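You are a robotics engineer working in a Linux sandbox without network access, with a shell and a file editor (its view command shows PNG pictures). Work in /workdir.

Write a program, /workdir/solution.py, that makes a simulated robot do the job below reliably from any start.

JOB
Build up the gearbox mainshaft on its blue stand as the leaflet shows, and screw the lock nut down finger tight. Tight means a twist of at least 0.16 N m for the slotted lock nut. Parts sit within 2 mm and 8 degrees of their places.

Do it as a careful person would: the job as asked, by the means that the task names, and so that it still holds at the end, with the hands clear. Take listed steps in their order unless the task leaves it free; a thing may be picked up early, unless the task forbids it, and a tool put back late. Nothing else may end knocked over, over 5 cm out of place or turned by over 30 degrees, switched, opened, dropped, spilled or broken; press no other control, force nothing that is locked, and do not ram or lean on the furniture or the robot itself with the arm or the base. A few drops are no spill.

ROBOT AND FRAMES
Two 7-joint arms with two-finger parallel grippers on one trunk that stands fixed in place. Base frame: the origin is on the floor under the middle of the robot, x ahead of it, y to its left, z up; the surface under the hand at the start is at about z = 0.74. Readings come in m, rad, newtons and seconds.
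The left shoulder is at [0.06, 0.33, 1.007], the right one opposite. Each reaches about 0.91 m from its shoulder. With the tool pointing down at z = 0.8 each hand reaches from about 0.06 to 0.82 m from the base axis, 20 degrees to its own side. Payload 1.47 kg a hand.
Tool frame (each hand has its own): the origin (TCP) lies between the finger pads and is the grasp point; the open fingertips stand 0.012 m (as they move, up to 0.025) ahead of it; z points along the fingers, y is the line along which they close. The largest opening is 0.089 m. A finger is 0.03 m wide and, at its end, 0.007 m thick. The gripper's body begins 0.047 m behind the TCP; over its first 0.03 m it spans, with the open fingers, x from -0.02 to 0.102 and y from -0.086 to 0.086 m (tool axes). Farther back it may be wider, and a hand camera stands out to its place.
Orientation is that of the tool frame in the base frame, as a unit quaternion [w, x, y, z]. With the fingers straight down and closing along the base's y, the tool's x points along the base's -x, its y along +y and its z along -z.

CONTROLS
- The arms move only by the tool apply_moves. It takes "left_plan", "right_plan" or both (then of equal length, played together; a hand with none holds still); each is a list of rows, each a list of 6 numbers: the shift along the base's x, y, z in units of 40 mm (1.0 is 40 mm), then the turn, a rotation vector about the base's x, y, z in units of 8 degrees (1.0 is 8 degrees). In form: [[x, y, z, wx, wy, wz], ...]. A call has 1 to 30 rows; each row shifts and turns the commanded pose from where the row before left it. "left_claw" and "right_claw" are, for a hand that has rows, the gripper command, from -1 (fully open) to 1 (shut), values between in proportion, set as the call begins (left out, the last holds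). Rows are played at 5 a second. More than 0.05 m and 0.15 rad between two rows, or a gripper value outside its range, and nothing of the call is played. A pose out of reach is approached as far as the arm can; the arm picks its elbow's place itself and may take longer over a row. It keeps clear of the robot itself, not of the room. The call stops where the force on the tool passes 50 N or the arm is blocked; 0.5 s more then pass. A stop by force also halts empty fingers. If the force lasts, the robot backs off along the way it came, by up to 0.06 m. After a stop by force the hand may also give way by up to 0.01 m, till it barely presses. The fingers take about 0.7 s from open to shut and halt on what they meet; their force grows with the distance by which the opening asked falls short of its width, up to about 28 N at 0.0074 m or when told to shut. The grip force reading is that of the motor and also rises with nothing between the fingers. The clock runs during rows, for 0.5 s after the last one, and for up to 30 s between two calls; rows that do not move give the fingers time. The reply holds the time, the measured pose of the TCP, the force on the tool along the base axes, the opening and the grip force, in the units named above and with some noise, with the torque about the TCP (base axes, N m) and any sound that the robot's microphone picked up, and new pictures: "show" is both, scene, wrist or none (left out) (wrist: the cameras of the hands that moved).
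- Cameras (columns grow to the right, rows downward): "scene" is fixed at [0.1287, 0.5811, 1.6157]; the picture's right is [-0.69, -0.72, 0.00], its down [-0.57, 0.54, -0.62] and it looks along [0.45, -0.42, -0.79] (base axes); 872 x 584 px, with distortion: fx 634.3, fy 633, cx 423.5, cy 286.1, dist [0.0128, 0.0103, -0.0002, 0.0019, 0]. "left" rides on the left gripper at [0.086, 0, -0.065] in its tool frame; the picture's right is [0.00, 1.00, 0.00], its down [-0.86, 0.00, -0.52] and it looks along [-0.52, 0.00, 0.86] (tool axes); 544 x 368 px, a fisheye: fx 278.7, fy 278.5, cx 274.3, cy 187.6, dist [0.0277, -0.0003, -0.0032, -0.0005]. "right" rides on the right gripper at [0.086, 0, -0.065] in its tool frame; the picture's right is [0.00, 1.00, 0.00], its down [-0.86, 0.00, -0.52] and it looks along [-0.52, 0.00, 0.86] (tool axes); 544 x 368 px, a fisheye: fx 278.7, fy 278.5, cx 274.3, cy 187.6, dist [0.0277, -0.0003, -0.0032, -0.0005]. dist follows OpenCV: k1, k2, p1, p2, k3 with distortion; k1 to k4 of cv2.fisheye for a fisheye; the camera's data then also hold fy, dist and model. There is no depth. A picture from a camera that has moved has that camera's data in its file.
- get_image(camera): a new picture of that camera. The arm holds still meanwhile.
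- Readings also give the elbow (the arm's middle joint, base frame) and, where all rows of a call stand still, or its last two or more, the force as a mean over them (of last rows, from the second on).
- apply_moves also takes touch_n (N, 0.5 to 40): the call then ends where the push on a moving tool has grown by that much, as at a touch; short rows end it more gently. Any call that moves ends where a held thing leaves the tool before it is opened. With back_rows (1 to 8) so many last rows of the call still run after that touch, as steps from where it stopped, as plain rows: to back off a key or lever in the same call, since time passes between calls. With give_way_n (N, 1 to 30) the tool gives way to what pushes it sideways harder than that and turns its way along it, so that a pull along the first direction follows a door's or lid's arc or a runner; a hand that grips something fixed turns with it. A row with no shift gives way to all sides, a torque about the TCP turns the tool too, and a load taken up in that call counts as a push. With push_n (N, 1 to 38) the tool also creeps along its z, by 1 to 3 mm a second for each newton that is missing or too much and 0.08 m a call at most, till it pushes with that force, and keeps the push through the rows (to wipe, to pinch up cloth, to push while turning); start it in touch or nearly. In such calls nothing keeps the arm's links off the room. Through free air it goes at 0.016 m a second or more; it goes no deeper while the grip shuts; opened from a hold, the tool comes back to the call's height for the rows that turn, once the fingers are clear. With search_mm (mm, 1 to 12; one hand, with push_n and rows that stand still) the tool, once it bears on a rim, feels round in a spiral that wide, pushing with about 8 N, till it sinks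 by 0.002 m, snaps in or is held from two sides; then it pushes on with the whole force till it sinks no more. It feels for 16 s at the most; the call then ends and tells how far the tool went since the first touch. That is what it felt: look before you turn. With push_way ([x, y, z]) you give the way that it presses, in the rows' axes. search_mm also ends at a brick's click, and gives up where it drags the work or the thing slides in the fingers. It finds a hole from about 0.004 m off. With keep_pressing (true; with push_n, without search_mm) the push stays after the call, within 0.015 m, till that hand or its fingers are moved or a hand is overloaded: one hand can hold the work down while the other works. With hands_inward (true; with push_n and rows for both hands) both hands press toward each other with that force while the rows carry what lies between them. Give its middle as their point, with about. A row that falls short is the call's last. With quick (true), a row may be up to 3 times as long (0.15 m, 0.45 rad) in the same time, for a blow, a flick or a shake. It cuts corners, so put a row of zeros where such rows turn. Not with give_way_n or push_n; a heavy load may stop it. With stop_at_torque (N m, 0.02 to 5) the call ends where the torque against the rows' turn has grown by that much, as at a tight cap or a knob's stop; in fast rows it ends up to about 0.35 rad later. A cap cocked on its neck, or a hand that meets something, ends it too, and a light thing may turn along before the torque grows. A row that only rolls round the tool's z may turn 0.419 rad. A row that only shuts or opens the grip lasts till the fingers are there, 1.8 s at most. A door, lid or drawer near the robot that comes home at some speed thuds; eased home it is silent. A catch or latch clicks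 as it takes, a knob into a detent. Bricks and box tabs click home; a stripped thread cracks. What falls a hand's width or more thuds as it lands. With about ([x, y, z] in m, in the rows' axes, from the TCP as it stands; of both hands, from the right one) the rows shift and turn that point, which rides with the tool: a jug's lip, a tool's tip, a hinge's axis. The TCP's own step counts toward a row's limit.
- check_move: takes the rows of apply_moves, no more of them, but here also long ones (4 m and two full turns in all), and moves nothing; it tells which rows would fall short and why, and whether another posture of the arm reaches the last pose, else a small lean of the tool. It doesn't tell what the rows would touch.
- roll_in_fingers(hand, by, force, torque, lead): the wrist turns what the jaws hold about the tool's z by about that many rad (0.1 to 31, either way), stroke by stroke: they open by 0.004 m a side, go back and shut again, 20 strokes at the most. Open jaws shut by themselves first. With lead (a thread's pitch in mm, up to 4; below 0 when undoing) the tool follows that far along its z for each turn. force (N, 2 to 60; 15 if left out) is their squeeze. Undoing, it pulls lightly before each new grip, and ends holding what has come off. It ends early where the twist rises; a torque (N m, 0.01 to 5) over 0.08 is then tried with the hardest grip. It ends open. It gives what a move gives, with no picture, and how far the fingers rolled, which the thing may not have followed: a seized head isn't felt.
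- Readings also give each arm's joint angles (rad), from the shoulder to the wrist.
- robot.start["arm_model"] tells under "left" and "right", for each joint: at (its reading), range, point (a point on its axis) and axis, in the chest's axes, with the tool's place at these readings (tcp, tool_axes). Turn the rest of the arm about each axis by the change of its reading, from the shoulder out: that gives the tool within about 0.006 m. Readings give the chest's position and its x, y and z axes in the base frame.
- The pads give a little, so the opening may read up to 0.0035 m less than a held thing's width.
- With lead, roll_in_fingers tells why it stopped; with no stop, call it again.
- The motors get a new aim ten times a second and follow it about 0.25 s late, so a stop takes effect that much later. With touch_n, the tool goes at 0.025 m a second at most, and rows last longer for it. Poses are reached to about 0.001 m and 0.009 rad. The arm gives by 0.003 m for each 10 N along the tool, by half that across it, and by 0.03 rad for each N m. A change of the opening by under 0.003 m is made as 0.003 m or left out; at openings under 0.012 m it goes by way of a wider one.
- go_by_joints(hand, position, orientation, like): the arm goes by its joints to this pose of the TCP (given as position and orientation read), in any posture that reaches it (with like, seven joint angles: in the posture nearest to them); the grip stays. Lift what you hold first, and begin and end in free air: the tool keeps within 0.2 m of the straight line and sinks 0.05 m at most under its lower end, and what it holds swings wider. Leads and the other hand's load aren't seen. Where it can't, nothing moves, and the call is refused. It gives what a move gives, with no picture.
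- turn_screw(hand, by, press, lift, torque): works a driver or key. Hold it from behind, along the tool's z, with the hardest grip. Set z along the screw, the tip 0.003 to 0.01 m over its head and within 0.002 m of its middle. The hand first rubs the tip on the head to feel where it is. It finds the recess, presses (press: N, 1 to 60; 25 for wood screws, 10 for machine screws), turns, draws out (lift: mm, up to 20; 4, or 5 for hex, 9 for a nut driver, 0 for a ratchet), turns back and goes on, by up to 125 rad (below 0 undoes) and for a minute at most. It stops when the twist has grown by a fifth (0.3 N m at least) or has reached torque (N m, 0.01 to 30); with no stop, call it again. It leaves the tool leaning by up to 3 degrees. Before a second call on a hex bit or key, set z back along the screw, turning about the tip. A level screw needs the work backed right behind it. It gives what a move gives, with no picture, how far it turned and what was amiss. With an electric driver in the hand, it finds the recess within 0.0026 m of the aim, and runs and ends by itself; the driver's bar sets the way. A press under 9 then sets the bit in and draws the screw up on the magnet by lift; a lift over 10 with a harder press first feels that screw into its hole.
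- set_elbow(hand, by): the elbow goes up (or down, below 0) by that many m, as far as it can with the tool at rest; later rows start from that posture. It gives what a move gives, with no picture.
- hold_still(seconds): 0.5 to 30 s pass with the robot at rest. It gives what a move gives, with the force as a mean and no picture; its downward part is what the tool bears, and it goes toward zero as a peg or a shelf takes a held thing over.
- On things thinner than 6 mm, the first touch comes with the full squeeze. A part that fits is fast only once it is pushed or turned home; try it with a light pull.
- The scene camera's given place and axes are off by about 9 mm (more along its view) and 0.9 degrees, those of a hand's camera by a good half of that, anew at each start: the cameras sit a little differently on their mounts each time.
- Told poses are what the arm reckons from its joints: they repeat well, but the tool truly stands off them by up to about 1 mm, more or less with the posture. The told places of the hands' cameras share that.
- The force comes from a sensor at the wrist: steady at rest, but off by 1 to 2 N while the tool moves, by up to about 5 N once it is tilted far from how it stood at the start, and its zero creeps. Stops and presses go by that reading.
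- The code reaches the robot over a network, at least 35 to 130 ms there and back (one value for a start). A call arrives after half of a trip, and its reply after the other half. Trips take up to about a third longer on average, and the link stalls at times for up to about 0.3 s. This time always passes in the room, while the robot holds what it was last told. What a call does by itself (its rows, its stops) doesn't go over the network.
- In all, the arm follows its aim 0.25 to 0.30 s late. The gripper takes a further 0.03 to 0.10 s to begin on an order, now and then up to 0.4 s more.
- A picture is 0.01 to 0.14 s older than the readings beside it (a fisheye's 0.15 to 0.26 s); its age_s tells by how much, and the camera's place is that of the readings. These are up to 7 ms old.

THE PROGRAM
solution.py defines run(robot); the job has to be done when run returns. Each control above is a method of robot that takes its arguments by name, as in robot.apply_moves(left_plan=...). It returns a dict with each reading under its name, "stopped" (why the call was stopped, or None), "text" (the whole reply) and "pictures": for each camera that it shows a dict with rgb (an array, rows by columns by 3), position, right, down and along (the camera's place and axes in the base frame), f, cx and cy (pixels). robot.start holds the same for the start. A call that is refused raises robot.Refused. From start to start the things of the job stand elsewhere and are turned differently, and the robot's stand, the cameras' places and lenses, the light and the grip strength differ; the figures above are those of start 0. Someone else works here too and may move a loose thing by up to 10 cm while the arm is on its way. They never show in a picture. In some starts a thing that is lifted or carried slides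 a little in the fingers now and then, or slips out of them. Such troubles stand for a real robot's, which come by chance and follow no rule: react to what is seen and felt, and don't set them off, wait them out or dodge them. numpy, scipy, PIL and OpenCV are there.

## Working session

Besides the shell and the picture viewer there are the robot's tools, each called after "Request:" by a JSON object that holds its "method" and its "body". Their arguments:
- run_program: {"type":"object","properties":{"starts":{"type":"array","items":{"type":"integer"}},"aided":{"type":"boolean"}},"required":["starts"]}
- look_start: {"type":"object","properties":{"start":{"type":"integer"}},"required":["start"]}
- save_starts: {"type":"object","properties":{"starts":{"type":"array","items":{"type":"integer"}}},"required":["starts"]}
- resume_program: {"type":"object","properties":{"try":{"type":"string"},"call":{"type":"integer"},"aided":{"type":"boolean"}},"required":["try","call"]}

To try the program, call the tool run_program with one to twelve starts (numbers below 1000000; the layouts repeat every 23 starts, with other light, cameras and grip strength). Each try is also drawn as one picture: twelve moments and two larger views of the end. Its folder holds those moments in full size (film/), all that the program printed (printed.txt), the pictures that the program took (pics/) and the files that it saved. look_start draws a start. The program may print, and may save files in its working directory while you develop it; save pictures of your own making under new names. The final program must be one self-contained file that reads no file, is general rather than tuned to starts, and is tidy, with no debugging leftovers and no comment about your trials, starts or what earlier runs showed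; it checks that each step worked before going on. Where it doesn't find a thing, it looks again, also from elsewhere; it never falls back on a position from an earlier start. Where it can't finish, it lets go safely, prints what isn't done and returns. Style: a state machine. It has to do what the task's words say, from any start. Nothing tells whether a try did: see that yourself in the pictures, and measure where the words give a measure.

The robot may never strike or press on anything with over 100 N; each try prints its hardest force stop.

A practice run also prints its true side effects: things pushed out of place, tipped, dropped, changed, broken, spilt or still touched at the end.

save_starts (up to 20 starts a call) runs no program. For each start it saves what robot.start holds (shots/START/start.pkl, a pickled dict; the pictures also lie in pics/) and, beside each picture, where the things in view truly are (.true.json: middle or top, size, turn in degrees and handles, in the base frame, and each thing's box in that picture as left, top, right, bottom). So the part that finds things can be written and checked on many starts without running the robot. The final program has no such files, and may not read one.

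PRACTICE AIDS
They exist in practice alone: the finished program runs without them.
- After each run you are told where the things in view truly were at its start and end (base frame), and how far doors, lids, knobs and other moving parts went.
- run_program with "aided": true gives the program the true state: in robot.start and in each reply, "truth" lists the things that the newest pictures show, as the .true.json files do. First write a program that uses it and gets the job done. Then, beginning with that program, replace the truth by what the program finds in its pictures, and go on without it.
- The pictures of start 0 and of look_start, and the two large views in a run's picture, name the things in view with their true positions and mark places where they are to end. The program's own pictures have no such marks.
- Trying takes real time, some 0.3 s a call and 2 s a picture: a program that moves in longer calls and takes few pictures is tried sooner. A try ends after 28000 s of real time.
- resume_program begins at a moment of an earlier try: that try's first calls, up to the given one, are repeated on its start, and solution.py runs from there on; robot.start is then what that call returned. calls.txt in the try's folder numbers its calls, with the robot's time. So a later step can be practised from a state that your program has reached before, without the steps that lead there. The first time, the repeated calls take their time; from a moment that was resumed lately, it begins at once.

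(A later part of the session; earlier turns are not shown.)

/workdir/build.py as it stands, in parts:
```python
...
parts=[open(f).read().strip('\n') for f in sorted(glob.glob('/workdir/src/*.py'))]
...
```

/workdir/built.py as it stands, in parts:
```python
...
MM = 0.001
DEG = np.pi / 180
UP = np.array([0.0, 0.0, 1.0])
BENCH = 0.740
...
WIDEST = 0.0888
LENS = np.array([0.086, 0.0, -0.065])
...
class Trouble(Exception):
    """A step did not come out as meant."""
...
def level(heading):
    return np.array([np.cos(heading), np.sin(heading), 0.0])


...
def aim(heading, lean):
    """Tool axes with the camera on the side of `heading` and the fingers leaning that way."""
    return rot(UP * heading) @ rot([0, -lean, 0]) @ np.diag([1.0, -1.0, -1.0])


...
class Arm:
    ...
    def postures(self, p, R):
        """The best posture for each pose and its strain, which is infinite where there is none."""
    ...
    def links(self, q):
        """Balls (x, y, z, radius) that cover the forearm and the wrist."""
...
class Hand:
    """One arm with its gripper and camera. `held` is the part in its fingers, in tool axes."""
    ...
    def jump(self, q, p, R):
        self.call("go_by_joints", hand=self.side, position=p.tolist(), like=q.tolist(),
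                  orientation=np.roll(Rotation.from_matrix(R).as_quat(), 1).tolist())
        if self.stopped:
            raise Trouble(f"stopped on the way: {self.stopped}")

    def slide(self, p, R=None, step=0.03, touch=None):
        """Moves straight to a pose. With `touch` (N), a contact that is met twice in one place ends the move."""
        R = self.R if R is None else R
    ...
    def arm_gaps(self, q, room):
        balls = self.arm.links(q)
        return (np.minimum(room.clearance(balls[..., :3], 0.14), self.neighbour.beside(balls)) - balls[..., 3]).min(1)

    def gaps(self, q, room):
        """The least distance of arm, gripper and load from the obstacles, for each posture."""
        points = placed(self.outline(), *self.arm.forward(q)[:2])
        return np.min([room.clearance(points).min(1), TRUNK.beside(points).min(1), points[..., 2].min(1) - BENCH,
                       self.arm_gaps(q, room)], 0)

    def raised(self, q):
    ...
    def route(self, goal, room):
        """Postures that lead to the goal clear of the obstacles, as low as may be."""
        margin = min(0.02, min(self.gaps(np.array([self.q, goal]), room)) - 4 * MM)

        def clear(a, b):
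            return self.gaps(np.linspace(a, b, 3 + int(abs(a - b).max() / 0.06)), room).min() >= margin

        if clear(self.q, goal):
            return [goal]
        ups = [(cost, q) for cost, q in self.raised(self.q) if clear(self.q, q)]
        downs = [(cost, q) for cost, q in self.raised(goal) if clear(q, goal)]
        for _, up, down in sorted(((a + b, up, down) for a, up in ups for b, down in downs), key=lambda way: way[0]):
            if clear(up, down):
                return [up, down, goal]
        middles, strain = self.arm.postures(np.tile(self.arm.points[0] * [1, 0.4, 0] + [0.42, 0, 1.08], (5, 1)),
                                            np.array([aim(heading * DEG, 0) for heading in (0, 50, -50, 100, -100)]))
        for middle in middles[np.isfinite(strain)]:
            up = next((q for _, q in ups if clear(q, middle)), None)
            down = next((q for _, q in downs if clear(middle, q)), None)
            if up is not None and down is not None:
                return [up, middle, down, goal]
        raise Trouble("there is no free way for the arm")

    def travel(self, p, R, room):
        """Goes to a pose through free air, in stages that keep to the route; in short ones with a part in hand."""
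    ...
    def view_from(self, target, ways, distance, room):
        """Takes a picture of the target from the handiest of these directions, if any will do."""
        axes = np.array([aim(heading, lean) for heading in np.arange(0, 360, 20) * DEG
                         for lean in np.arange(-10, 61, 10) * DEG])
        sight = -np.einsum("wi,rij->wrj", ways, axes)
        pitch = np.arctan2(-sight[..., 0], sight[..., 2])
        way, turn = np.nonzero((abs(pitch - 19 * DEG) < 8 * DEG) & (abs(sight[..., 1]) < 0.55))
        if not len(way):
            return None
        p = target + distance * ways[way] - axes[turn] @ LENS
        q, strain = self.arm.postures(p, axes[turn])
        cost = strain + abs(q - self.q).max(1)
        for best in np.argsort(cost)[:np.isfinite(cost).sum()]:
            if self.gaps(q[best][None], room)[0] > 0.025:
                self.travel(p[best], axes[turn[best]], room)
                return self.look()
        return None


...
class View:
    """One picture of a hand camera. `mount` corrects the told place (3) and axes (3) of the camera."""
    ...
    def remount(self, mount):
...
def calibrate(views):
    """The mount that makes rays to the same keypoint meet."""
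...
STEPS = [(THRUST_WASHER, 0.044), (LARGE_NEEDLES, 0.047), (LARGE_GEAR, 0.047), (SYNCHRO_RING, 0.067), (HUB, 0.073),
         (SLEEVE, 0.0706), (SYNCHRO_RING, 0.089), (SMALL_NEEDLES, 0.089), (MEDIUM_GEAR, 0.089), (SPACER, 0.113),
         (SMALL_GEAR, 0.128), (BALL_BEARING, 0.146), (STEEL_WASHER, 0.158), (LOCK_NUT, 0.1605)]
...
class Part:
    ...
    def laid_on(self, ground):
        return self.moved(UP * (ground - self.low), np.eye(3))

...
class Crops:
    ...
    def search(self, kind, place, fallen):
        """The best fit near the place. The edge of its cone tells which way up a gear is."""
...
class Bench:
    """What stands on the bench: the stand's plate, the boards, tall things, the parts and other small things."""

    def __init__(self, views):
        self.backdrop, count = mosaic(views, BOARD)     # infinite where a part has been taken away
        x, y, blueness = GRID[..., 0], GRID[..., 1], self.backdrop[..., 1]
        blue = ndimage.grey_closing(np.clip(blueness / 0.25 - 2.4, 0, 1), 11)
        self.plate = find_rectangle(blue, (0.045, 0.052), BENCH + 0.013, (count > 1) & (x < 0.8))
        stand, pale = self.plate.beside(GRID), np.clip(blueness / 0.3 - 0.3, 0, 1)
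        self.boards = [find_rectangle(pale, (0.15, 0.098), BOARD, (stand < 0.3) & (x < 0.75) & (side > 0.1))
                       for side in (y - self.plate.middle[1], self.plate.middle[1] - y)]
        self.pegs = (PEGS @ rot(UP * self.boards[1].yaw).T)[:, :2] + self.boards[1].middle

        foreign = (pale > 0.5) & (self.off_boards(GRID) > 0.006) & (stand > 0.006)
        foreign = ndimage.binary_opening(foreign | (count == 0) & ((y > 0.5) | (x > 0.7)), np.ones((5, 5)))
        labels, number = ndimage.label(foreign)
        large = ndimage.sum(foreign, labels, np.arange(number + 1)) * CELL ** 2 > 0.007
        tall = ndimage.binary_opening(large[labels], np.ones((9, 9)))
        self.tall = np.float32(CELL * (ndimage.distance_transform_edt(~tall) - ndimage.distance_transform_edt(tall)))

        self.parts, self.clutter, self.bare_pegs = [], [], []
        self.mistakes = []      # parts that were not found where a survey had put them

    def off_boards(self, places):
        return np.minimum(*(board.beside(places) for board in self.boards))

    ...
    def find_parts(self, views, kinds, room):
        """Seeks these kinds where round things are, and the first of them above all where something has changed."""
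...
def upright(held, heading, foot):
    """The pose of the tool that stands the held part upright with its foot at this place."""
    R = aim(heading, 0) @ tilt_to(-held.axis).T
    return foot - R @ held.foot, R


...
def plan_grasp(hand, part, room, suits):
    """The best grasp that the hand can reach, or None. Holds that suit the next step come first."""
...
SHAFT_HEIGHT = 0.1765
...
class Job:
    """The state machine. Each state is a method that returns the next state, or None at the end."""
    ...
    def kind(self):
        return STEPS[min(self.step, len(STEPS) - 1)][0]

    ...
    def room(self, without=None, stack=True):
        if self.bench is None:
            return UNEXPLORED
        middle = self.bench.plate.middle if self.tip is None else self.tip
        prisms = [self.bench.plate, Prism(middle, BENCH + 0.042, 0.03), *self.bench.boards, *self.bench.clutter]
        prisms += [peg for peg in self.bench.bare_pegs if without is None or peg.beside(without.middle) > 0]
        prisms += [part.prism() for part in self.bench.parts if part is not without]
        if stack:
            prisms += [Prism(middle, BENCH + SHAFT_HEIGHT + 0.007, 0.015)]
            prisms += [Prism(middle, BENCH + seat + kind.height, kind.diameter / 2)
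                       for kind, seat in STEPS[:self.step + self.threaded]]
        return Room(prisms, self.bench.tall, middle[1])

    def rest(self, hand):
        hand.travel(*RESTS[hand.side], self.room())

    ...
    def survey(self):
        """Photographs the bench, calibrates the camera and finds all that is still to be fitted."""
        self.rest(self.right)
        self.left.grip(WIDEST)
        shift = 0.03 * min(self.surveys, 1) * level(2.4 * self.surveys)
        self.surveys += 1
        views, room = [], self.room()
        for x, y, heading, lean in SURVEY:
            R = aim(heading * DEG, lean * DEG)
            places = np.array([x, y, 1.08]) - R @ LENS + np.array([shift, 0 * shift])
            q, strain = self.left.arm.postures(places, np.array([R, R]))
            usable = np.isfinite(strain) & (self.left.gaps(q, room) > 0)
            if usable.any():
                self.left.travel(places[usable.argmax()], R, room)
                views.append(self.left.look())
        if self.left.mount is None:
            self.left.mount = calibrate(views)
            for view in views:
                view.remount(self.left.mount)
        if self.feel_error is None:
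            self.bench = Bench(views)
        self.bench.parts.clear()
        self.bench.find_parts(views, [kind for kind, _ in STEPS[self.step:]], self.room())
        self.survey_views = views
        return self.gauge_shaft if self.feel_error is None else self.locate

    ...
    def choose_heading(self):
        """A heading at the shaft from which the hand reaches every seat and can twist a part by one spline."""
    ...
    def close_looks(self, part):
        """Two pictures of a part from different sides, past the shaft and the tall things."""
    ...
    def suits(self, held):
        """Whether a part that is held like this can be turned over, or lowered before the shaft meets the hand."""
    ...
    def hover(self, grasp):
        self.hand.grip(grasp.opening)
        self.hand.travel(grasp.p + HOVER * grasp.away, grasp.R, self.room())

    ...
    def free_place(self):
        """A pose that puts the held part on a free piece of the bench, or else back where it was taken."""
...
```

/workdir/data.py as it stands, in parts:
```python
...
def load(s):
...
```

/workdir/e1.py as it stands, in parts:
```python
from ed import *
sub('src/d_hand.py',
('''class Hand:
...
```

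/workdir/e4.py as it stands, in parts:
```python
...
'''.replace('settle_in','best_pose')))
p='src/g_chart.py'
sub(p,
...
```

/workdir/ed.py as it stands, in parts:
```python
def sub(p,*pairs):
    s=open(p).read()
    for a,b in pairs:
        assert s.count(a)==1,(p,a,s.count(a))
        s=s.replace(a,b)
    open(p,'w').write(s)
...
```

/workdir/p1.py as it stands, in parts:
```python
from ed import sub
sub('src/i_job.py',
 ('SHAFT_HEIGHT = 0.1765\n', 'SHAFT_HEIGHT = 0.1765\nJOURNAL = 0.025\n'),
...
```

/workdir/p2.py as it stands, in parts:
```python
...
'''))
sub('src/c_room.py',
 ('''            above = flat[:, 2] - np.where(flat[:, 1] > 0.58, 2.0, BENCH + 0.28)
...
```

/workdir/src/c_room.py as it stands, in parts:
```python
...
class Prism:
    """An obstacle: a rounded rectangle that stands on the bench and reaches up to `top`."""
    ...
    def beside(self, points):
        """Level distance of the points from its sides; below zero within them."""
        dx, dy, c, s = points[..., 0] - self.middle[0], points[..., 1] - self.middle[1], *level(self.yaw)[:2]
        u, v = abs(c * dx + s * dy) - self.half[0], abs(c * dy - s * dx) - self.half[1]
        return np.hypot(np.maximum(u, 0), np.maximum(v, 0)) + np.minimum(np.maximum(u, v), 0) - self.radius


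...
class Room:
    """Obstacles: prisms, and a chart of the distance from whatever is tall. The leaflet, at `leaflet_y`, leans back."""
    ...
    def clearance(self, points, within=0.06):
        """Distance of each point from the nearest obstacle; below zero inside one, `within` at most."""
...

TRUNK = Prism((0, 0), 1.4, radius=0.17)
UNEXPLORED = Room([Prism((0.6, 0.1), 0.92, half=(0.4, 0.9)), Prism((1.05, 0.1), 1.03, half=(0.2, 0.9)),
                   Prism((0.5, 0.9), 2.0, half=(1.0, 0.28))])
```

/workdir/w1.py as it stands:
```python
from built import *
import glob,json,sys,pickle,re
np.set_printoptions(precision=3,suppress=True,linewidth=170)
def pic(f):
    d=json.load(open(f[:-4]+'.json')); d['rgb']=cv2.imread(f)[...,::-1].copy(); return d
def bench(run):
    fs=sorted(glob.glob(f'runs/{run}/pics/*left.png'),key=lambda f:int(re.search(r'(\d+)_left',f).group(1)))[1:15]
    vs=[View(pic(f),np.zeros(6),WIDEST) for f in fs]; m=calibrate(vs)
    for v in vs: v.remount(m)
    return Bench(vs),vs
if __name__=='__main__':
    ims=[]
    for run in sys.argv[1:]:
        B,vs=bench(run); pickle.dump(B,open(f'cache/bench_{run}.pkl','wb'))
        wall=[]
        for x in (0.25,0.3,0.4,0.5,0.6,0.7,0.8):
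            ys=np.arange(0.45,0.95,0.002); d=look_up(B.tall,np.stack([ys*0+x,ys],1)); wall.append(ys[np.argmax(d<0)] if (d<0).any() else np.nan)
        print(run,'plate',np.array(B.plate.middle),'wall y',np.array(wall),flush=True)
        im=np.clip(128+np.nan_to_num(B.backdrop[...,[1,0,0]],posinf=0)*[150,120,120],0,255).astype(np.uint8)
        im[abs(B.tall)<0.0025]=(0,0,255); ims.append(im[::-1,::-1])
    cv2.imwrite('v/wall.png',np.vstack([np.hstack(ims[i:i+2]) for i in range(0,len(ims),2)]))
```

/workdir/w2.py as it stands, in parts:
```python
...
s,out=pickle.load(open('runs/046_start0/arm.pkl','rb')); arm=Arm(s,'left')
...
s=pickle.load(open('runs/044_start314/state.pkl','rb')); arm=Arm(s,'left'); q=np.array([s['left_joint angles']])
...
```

```bash
cd /workdir && cat > p3.py <<'EOF'
from ed import sub
sub('src/c_room.py',
 ('''TRUNK = Prism((0, 0), 1.4, radius=0.17)
UNEXPLORED = Room([Prism((0.6, 0.1), 0.92, half=(0.4, 0.9)), Prism((1.05, 0.1), 1.03, half=(0.2, 0.9)),
                   Prism((0.5, 0.9), 2.0, half=(1.0, 0.28))])
''', '''def side_wall(y):
    return Prism((0.5, y + 0.3), 2.0, half=(1.0, 0.3))


TRUNK = Prism((0, 0), 1.4, radius=0.17)
UNEXPLORED = Room([Prism((0.6, 0.1), 0.92, half=(0.4, 0.9)), Prism((1.05, 0.1), 1.03, half=(0.2, 0.9)),
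                   side_wall(0.62)])
'''))
sub('src/g_chart.py',
 ('''ndimage.distance_transform_edt(tall)))
''', '''ndimage.distance_transform_edt(tall)))
        beyond = (tall & (y > 0.55))[(x[:, 0] > 0.45) & (x[:, 0] < 0.75)]
        self.wall = side_wall(np.median(y[0, beyond.argmax(1)]))
'''),
 ('''"""What stands on the bench: the stand's plate, the boards, tall things, the parts and other small things."""''',
  '''"""The stand's plate, the boards, the wall, tall things, the parts and other small things."""'''))
sub('src/i_job.py',
 ('''        prisms = [self.bench.plate, Prism(middle, BENCH + 0.042, 0.03), *self.bench.boards, *self.bench.clutter]
''', '''        prisms = [self.bench.wall, self.bench.plate, Prism(middle, BENCH + 0.042, 0.03)]
        prisms += self.bench.boards + self.bench.clutter
'''),
 ('(self.left.gaps(q, room) > 0)', '(self.left.gaps(q, room) > 0).all(1)'))
sub('src/d_hand.py',
 ('''        if self.stopped:
            raise Trouble(f"stopped on the way: {self.stopped}")
''', '''        if self.stopped:
            if "left the tool" not in self.stopped:
                self.arm.blocked.append(q)
            raise Trouble(f"stopped on the way: {self.stopped}")
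'''),
 ('room.clearance(balls[..., :3], 0.14)', 'room.clearance(balls[..., :3], 0.18)'),
 ('''"""The least distance of arm, gripper and load from the obstacles, for each posture."""''',
  '''"""For each posture, the least distance from the obstacles of the gripper with its load, and of the arm."""'''),
 ('''        return np.min([room.clearance(points).min(1), TRUNK.beside(points).min(1), points[..., 2].min(1) - BENCH,
                       self.arm_gaps(q, room)], 0)
''', '''        gripper = np.min([room.clearance(points), TRUNK.beside(points), points[..., 2] - BENCH], (0, 2))
        return np.stack([gripper, self.arm_gaps(q, room)], 1)
'''),
 ('''        margin = min(0.02, min(self.gaps(np.array([self.q, goal]), room)) - 4 * MM)
''', '''        margins = np.minimum(0.02, self.gaps(np.array([self.q, goal]), room).min(0) - 4 * MM)
'''),
 ('''            return self.gaps(np.linspace(a, b, 3 + int(abs(a - b).max() / 0.06)), room).min() >= margin
''', '''            return (self.gaps(np.linspace(a, b, 3 + int(abs(a - b).max() / 0.06)), room) >= margins).all()
'''),
 ('self.gaps(q[best][None], room)[0] > 0.025', 'self.gaps(q[best][None], room).min() > 0.025'))
EOF
PYTHONPATH=. python3 p3.py && cp built.py built_043.py && python3 build.py && awk 'length>120' built.py | wc -l && python3 w2.py
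cat > w3.py <<'EOF'
"""Dry run of all travels with a perfect fake robot, for the old and the new arm model."""
import sys,glob,pickle,os,re,time,json,importlib,numpy as np,cv2
import built as new, built_043 as old
from built import *
from w1 import pic
np.set_printoptions(precision=3,suppress=True,linewidth=170)
start=pickle.load(open('shots/314/start.pkl','rb'))
def scene(run):
    f=f'cache/scene_{run}.pkl'
    if not os.path.exists(f):
        fs=sorted(glob.glob(f'runs/{run}/pics/*left.png'),key=lambda f:int(re.search(r'(\d+)_left',f).group(1)))[1:15]
        vs=[View(pic(f),np.zeros(6),WIDEST) for f in fs]; m=calibrate(vs)
        for v in vs: v.remount(m)
        j=Job(Fake()); j.bench=Bench(vs); j.bench.find_parts(vs,[k for k,_ in STEPS],j.room()); B=j.bench
        pickle.dump(dict(plate=vars(B.plate),wall=vars(B.wall),boards=[vars(b) for b in B.boards],clutter=[vars(c) for c in B.clutter],tall=B.tall,pegs=B.pegs,parts=[(p.kind.name,p.middle,p.axis) for p in B.parts]),open(f,'wb'))
    return pickle.load(open(f,'rb'))
class Fake:
    start=start; Refused=KeyError
def dry(M,S):
    j=M.Job(Fake()); B=M.Bench.__new__(M.Bench); P=lambda d:M.Prism(**d); K={k.name:k for k,_ in M.STEPS}
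    B.plate,B.wall,B.boards,B.clutter,B.tall,B.pegs,B.bare_pegs=P(S['plate']),P(S['wall']),[P(b) for b in S['boards']],[P(c) for c in S['clutter']],S['tall'],S['pegs'],[]
    B.parts=[M.Part(K[n],m,a) for n,m,a in S['parts']]
    out=dict(gap=1,notes=[],cost=0,views=0,J=0); wall=new.Room([new.Prism(**S['wall'])])
    for h in j.left,j.right:
        ref=new.Hand(Fake(),h.side)
        def jump(q,p,R,h=h,ref=ref):
            b=ref.arm.links(np.linspace(h.q,q,6)); g=(wall.clearance(b[...,:3],.3)-b[...,3]).min(); out['gap']=min(out['gap'],g); out['J']+=1
            h.q,h.p,h.R=q,p,R
        def look(h=h):
            out['views']+=1; return type('V',(),dict(p=h.p+h.R@LENS))
        def grip(w,h=h): h.width=min(w,WIDEST); h.held=None
        h.jump,h.look,h.grip=jump,look,grip
    def survey():
        j.rest(j.right); j.left.grip(WIDEST); room=j.room(); n=0
        for x,y,hd,ln in M.SURVEY:
            R=aim(hd*DEG,ln*DEG); p=np.array([x,y,1.08])-R@LENS; q,s=j.left.arm.postures(p,R)
            if np.isfinite(s[0]) and j.left.gaps(q,room).min()>0: j.left.travel(p,R,room); n+=1
        if n<14: out['notes'].append(f'survey {n}')
    survey(); j.bench=B; j.tip=np.array([*B.plate.middle,BENCH+SHAFT_HEIGHT]); j.heading=j.choose_heading(); survey()
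    if abs(j.heading/DEG+100)>1: out['notes'].append(f'heading {j.heading/DEG}')
    for j.step in range(14):
        try:
            part=min((p for p in B.parts if p.kind is j.kind),key=lambda p:np.linalg.norm(p.middle-j.tip))
            n=len(j.close_looks(part))
            if n<2: out['notes'].append(f'{j.step}: {n} looks')
            g=M.plan_grasp(j.left,part,j.room(part),j.suits)
            if not g or not j.suits(g.held): out['notes'].append(f'{j.step}: '+('unsuited' if g else 'no left grasp')); B.parts.remove(part); continue
            out['cost']+=g.cost; j.hover(g); B.parts.remove(part); j.left.width=g.held.gripped; j.left.held=g.held
            j.left.travel(*M.upright(g.held,j.heading,j.tip+.035*UP),j.room())
        except M.Trouble as e: out['notes'].append(f'{j.step}: {e}')
    j.left.held=None; j.rest(j.left)
    return f"wall gap {out['gap']*1e3:4.0f} cost {out['cost']:.1f} J {out['J']} {out['notes']}"
if __name__=='__main__':
    runs=[os.path.basename(d) for d in sorted(glob.glob('runs/043_*'))+sorted(glob.glob('runs/040_*'))[1:]]
    for run in runs[int(sys.argv[1])::2]:
        S=scene(run); print(run[4:],f"wall {S['wall']['middle'][1]-.3:.3f} | old",dry(old,S),'| new',dry(new,S),flush=True)
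EOF
export OMP_NUM_THREADS=1 OPENBLAS_NUM_THREADS=1; (timeout 560 python3 w3.py 0 > o1.txt 2>&1 & timeout 560 python3 w3.py 1 > o2.txt 2>&1; wait); cat o1.txt o2.txt
```

```text
0
[-0.168  0.789 -0.591] [-0.102  0.863 -0.495]
start312 wall 0.788 | old wall gap   54 cost 6.5 J 180 ['7: unsuited'] | new wall gap   54 cost 6.5 J 180 ['7: unsuited']
start314 wall 0.640 | old wall gap   49 cost 7.1 J 198 [] | new wall gap   49 cost 7.0 J 196 []
start316 wall 0.738 | old wall gap   25 cost 9.5 J 215 [] | new wall gap   31 cost 9.4 J 215 []
start318 wall 0.788 | old wall gap   44 cost 9.2 J 209 [] | new wall gap   44 cost 9.2 J 209 []
start320 wall 0.640 | old wall gap    1 cost 7.6 J 192 ['5: unsuited'] | new wall gap   25 cost 7.8 J 194 ['5: unsuited']
start322 wall 0.740 | old wall gap   36 cost 8.0 J 205 [] | new wall gap   36 cost 8.0 J 205 []
start301 wall 0.736 | old wall gap   28 cost 8.0 J 196 [] | new wall gap   28 cost 8.0 J 196 []
start303 wall 0.686 | old wall gap   10 cost 7.5 J 191 [] | new wall gap   22 cost 7.7 J 199 []
start305 wall 0.640 | old wall gap   26 cost 9.6 J 199 [] | new wall gap   26 cost 9.6 J 199 []
start313 wall 0.692 | old wall gap   43 cost 5.5 J 203 [] | new wall gap   43 cost 5.5 J 203 []
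start315 wall 0.742 | old wall gap   46 cost 7.3 J 200 ['1: 1 looks', '1: no left grasp'] | new wall gap   46 cost 7.3 J 200 ['1: 1 looks', '1: no left grasp']
start317 wall 0.784 | old wall gap   32 cost 8.4 J 201 [] | new wall gap   32 cost 8.3 J 201 []
start319 wall 0.838 | old wall gap   33 cost 7.7 J 200 [] | new wall gap   33 cost 7.7 J 200 []
start321 wall 0.736 | old wall gap   36 cost 9.2 J 205 [] | new wall gap   36 cost 9.2 J 206 []
start323 wall 0.686 | old wall gap   31 cost 9.6 J 221 ['10: 1 looks'] | new wall gap   31 cost 9.7 J 221 ['10: 1 looks']
start302 wall 0.740 | old wall gap   26 cost 6.6 J 194 [] | new wall gap   26 cost 6.7 J 194 []
start304 wall 0.640 | old wall gap   25 cost 8.5 J 207 ['11: 1 looks', '11: no left grasp'] | new wall gap   25 cost 8.5 J 207 ['11: 1 looks', '11: no left grasp']
```

View /workdir/v/arm2.png

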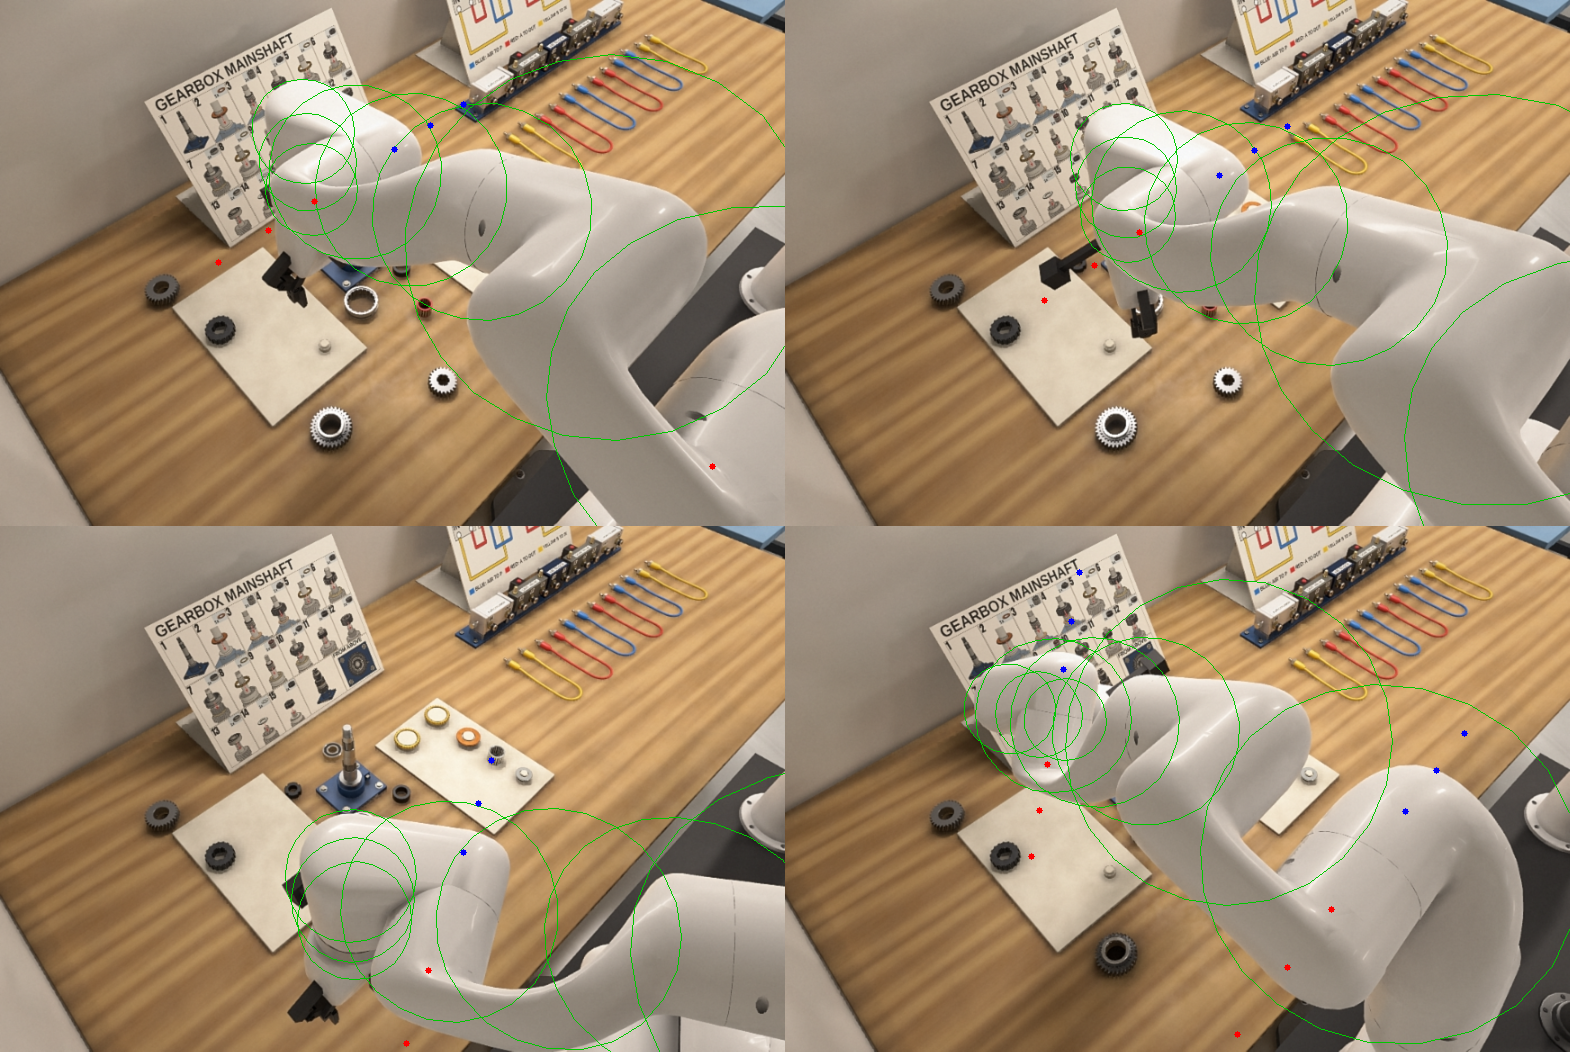

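```bash
cd /workdir && cat > w4.py <<'EOF'
from w3 import *
S=scene('043_start314')
s=pickle.load(open('runs/044_start314/state.pkl','rb')); q=np.array([s['left_joint angles']])
wall=Room([Prism(**S['wall'])]); ref=Hand(Fake(),'left')
print('blocked posture gap mm',ref.arm_gaps(q,wall)*1e3)
def setup(M):
    j=M.Job(Fake()); B=M.Bench.__new__(M.Bench); P=lambda d:M.Prism(**d)
    B.plate,B.wall,B.boards,B.clutter,B.tall,B.pegs,B.bare_pegs,B.parts=P(S['plate']),P(S['wall']),[P(b) for b in S['boards']],[],S['tall'],S['pegs'],[],[]
    j.bench=B; j.tip=np.array([*B.plate.middle,BENCH+SHAFT_HEIGHT]); j.heading=-100*DEG; j.gap=1
    for h in j.left,j.right:
        r=Hand(Fake(),h.side)
        def jump(q,p,R,h=h,r=r): j.gap=min(j.gap,r.arm_gaps(np.linspace(h.q,q,6),wall).min()); h.q,h.p,h.R=q,p,R
        def grip(w,h=h): h.width=min(w,WIDEST); h.held=None
        h.jump,h.grip,h.look=jump,grip,lambda h=h:type('V',(),dict(p=h.p+h.R@LENS))
    j.rest(j.right); return j
rnd=np.random.default_rng(int(sys.argv[1])); J={M:setup(M) for M in(old,new)}; t0=time.time(); n=0; tot={old:[0,0,0],new:[0,0,0]}
while time.time()-t0<420:
    step=int(rnd.choice([1,2,4,5,7,8,9,10,11,13])); xy=[rnd.uniform(.3,.85),rnd.uniform(.3,.58)]; tilt=rnd.choice([0,12,20,90],p=[.3,.3,.25,.15])*DEG; axis=UP*np.cos(tilt)+level(rnd.uniform(0,6.28))*np.sin(tilt); res=[]
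    for M,j in J.items():
        j.step=step; j.gap=1; j.left.held=None
        part=M.Part(j.kind,np.array([*xy,.8]),axis); part=part.laid_on(BOARD if j.bench.off_boards(part.middle)<part.kind.diameter/2 else BENCH); j.bench.parts=[part]
        try:
            j.left.travel(j.tip+.07*UP,aim(j.heading,64*DEG),j.room()); v=len(j.close_looks(part)); g=M.plan_grasp(j.left,part,j.room(part),j.suits)
            if g:
                j.hover(g); j.bench.parts=[]; j.left.width=g.held.gripped; j.left.held=g.held
                j.left.travel(*(M.upright(g.held,j.heading,j.tip+.035*UP) if j.suits(g.held) else (lambda p,R:(p+.045*UP,R))(*j.free_place())),j.room())
            r='none' if not g else 'ok' if j.suits(g.held) else 'unsuited'
        except M.Trouble as e: r=str(e)
        except AttributeError as e: r='no place'
        res.append((r,round(j.gap*1e3))); tot[M][0]+=r in('ok','unsuited'); tot[M][1]+=j.gap<0; tot[M][2]+=r=='ok'
    n+=1
    if res[0][0]!=res[1][0] or res[1][0] not in('ok','unsuited') or min(res[0][1],res[1][1])<0: print(step,np.array(xy),round(tilt/DEG),res,flush=True)
print(n,'old (grasped, into wall, suited)',tot[old],'new',tot[new])
EOF
export OMP_NUM_THREADS=1 OPENBLAS_NUM_THREADS=1; (timeout 560 python3 w4.py 0 > o1.txt 2>&1 & timeout 560 python3 w4.py 1 > o2.txt 2>&1; wait); cat o1.txt o2.txt
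```

```text
blocked posture gap mm [-18.852]
5 [0.329 0.413] 0 [('ok', -61), ('ok', 35)]
13 [0.832 0.304] 90 [('none', 60), ('none', 60)]
13 [0.826 0.342] 90 [('none', 31), ('none', 31)]
8 [0.352 0.41 ] 0 [('ok', -47), ('ok', 30)]
2 [0.36  0.475] 12 [('ok', -71), ('ok', 47)]
8 [0.467 0.453] 20 [('ok', -13), ('ok', 36)]
2 [0.308 0.421] 20 [('a pose is out of reach', 27), ('ok', 27)]
11 [0.381 0.379] 20 [('ok', 11), ('there is no free way for the arm', 47)]
13 [0.546 0.414] 12 [('ok', 34), ('there is no free way for the arm', 1000)]
11 [0.658 0.374] 90 [('ok', 39), ('there is no free way for the arm', 1000)]
8 [0.613 0.476] 90 [('ok', 32), ('there is no free way for the arm', 1000)]
9 [0.382 0.334] 0 [('ok', 35), ('there is no free way for the arm', 1000)]
8 [0.744 0.306] 12 [('ok', 42), ('there is no free way for the arm', 1000)]
2 [0.419 0.4  ] 0 [('ok', -31), ('there is no free way for the arm', 1000)]
7 [0.529 0.408] 20 [('ok', 40), ('there is no free way for the arm', 1000)]
13 [0.663 0.324] 12 [('ok', 36), ('there is no free way for the arm', 1000)]
5 [0.624 0.337] 0 [('ok', 42), ('there is no free way for the arm', 1000)]
10 [0.81  0.432] 90 [('ok', 31), ('there is no free way for the arm', 1000)]
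4 [0.567 0.498] 12 [('ok', 21), ('there is no free way for the arm', 1000)]
10 [0.446 0.302] 20 [('ok', 59), ('there is no free way for the arm', 1000)]
2 [0.678 0.464] 0 [('ok', 28), ('there is no free way for the arm', 1000)]
9 [0.304 0.351] 12 [('ok', 23), ('there is no free way for the arm', 1000)]
13 [0.535 0.475] 12 [('ok', 48), ('there is no free way for the arm', 1000)]
2 [0.427 0.34 ] 20 [('ok', 60), ('there is no free way for the arm', 1000)]
8 [0.375 0.486] 20 [('ok', 21), ('there is no free way for the arm', 1000)]
7 [0.679 0.4  ] 90 [('ok', 29), ('there is no free way for the arm', 1000)]
1 [0.816 0.307] 0 [('none', 54), ('there is no free way for the arm', 1000)]
4 [0.703 0.447] 12 [('ok', 28), ('there is no free way for the arm', 1000)]
7 [0.364 0.369] 20 [('ok', 56), ('there is no free way for the arm', 1000)]
10 [0.782 0.468] 20 [('ok', 44), ('there is no free way for the arm', 1000)]
13 [0.507 0.438] 12 [('ok', 32), ('there is no free way for the arm', 1000)]
5 [0.395 0.538] 90 [('ok', 47), ('there is no free way for the arm', 1000)]
7 [0.461 0.412] 90 [('ok', 36), ('there is no free way for the arm', 1000)]
1 [0.73  0.433] 0 [('ok', 29), ('there is no free way for the arm', 1000)]
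7 [0.434 0.382] 12 [('ok', 34), ('there is no free way for the arm', 1000)]
5 [0.552 0.566] 0 [('ok', 31), ('there is no free way for the arm', 1000)]
7 [0.666 0.362] 12 [('ok', 39), ('there is no free way for the arm', 1000)]
1 [0.482 0.369] 20 [('ok', -59), ('there is no free way for the arm', 1000)]
8 [0.348 0.506] 90 [('ok', 60), ('there is no free way for the arm', 1000)]
2 [0.581 0.343] 0 [('ok', 35), ('there is no free way for the arm', 1000)]
7 [0.658 0.377] 20 [('ok', 40), ('there is no free way for the arm', 1000)]
11 [0.841 0.42 ] 20 [('ok', 25), ('there is no free way for the arm', 1000)]
11 [0.519 0.44 ] 0 [('ok', 22), ('there is no free way for the arm', 1000)]
10 [0.41  0.457] 12 [('ok', 32), ('there is no free way for the arm', 1000)]
1 [0.756 0.447] 90 [('ok', 60), ('there is no free way for the arm', 1000)]
7 [0.802 0.564] 20 [('ok', 51), ('there is no free way for the arm', 1000)]
2 [0.639 0.376] 12 [('ok', 29), ('there is no free way for the arm', 1000)]
2 [0.719 0.539] 0 [('ok', 40), ('there is no free way for the arm', 1000)]
11 [0.735 0.43 ] 20 [('ok', 60), ('there is no free way for the arm', 1000)]
5 [0.838 0.417] 90 [('ok', 28), ('there is no free way for the arm', 1000)]
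10 [0.73  0.376] 12 [('ok', 25), ('there is no free way for the arm', 1000)]
11 [0.463 0.467] 12 [('ok', -13), ('ok', 33)]
8 [0.389 0.399] 0 [('ok', -33), ('ok', 35)]
13 [0.316 0.395] 0 [('ok', -58), ('ok', 30)]
4 [0.322 0.353] 0 [('ok', -3), ('ok', 39)]
13 [0.31  0.336] 0 [('ok', -19), ('ok', 60)]
1 [0.572 0.4  ] 20 [('ok', -59), ('ok', 48)]
13 [0.828 0.31 ] 0 [('none', 60), ('none', 60)]
13 [0.815 0.317] 12 [('none', 44), ('none', 44)]
8 [0.448 0.312] 12 [('ok', -18), ('ok', 49)]
9 [0.841 0.321] 0 [('none', 58), ('none', 58)]
13 [0.369 0.405] 0 [('ok', -59), ('ok', 44)]
298 old (grasped, into wall, suited) [291, np.int64(14), 288] new [249, np.int64(0), 246]
blocked posture gap mm [-18.852]
7 [0.823 0.34 ] 90 [('none', 32), ('none', 32)]
1 [0.398 0.411] 0 [('ok', -48), ('ok', 23)]
10 [0.422 0.457] 12 [('ok', -2), ('ok', 31)]
13 [0.312 0.333] 12 [('ok', -29), ('ok', 60)]
13 [0.443 0.374] 0 [('ok', -23), ('ok', 52)]
7 [0.345 0.361] 12 [('ok', -72), ('ok', 60)]
13 [0.336 0.347] 0 [('ok', -23), ('ok', 60)]
4 [0.836 0.348] 20 [('none', 25), ('none', 35)]
2 [0.533 0.45 ] 12 [('ok', -27), ('ok', 39)]
7 [0.468 0.311] 20 [('ok', -56), ('ok', 12)]
4 [0.475 0.511] 12 [('ok', -41), ('ok', 41)]
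5 [0.633 0.359] 20 [('ok', -13), ('ok', 59)]
13 [0.477 0.364] 0 [('ok', -6), ('ok', 60)]
7 [0.43  0.408] 0 [('ok', -41), ('ok', 28)]
11 [0.333 0.388] 0 [('ok', -28), ('ok', 30)]
9 [0.359 0.372] 0 [('ok', -1), ('ok', 29)]
8 [0.329 0.463] 20 [('ok', -59), ('ok', 59)]
5 [0.476 0.475] 12 [('ok', -28), ('ok', 48)]
7 [0.303 0.405] 0 [('ok', -58), ('ok', 43)]
4 [0.441 0.385] 0 [('ok', -11), ('ok', 33)]
1 [0.506 0.493] 12 [('ok', -41), ('ok', 30)]
2 [0.839 0.341] 20 [('none', 31), ('none', 31)]
8 [0.591 0.303] 20 [('ok', -21), ('ok', 34)]
383 old (grasped, into wall, suited) [380, np.int64(21), 378] new [380, np.int64(0), 378]
```

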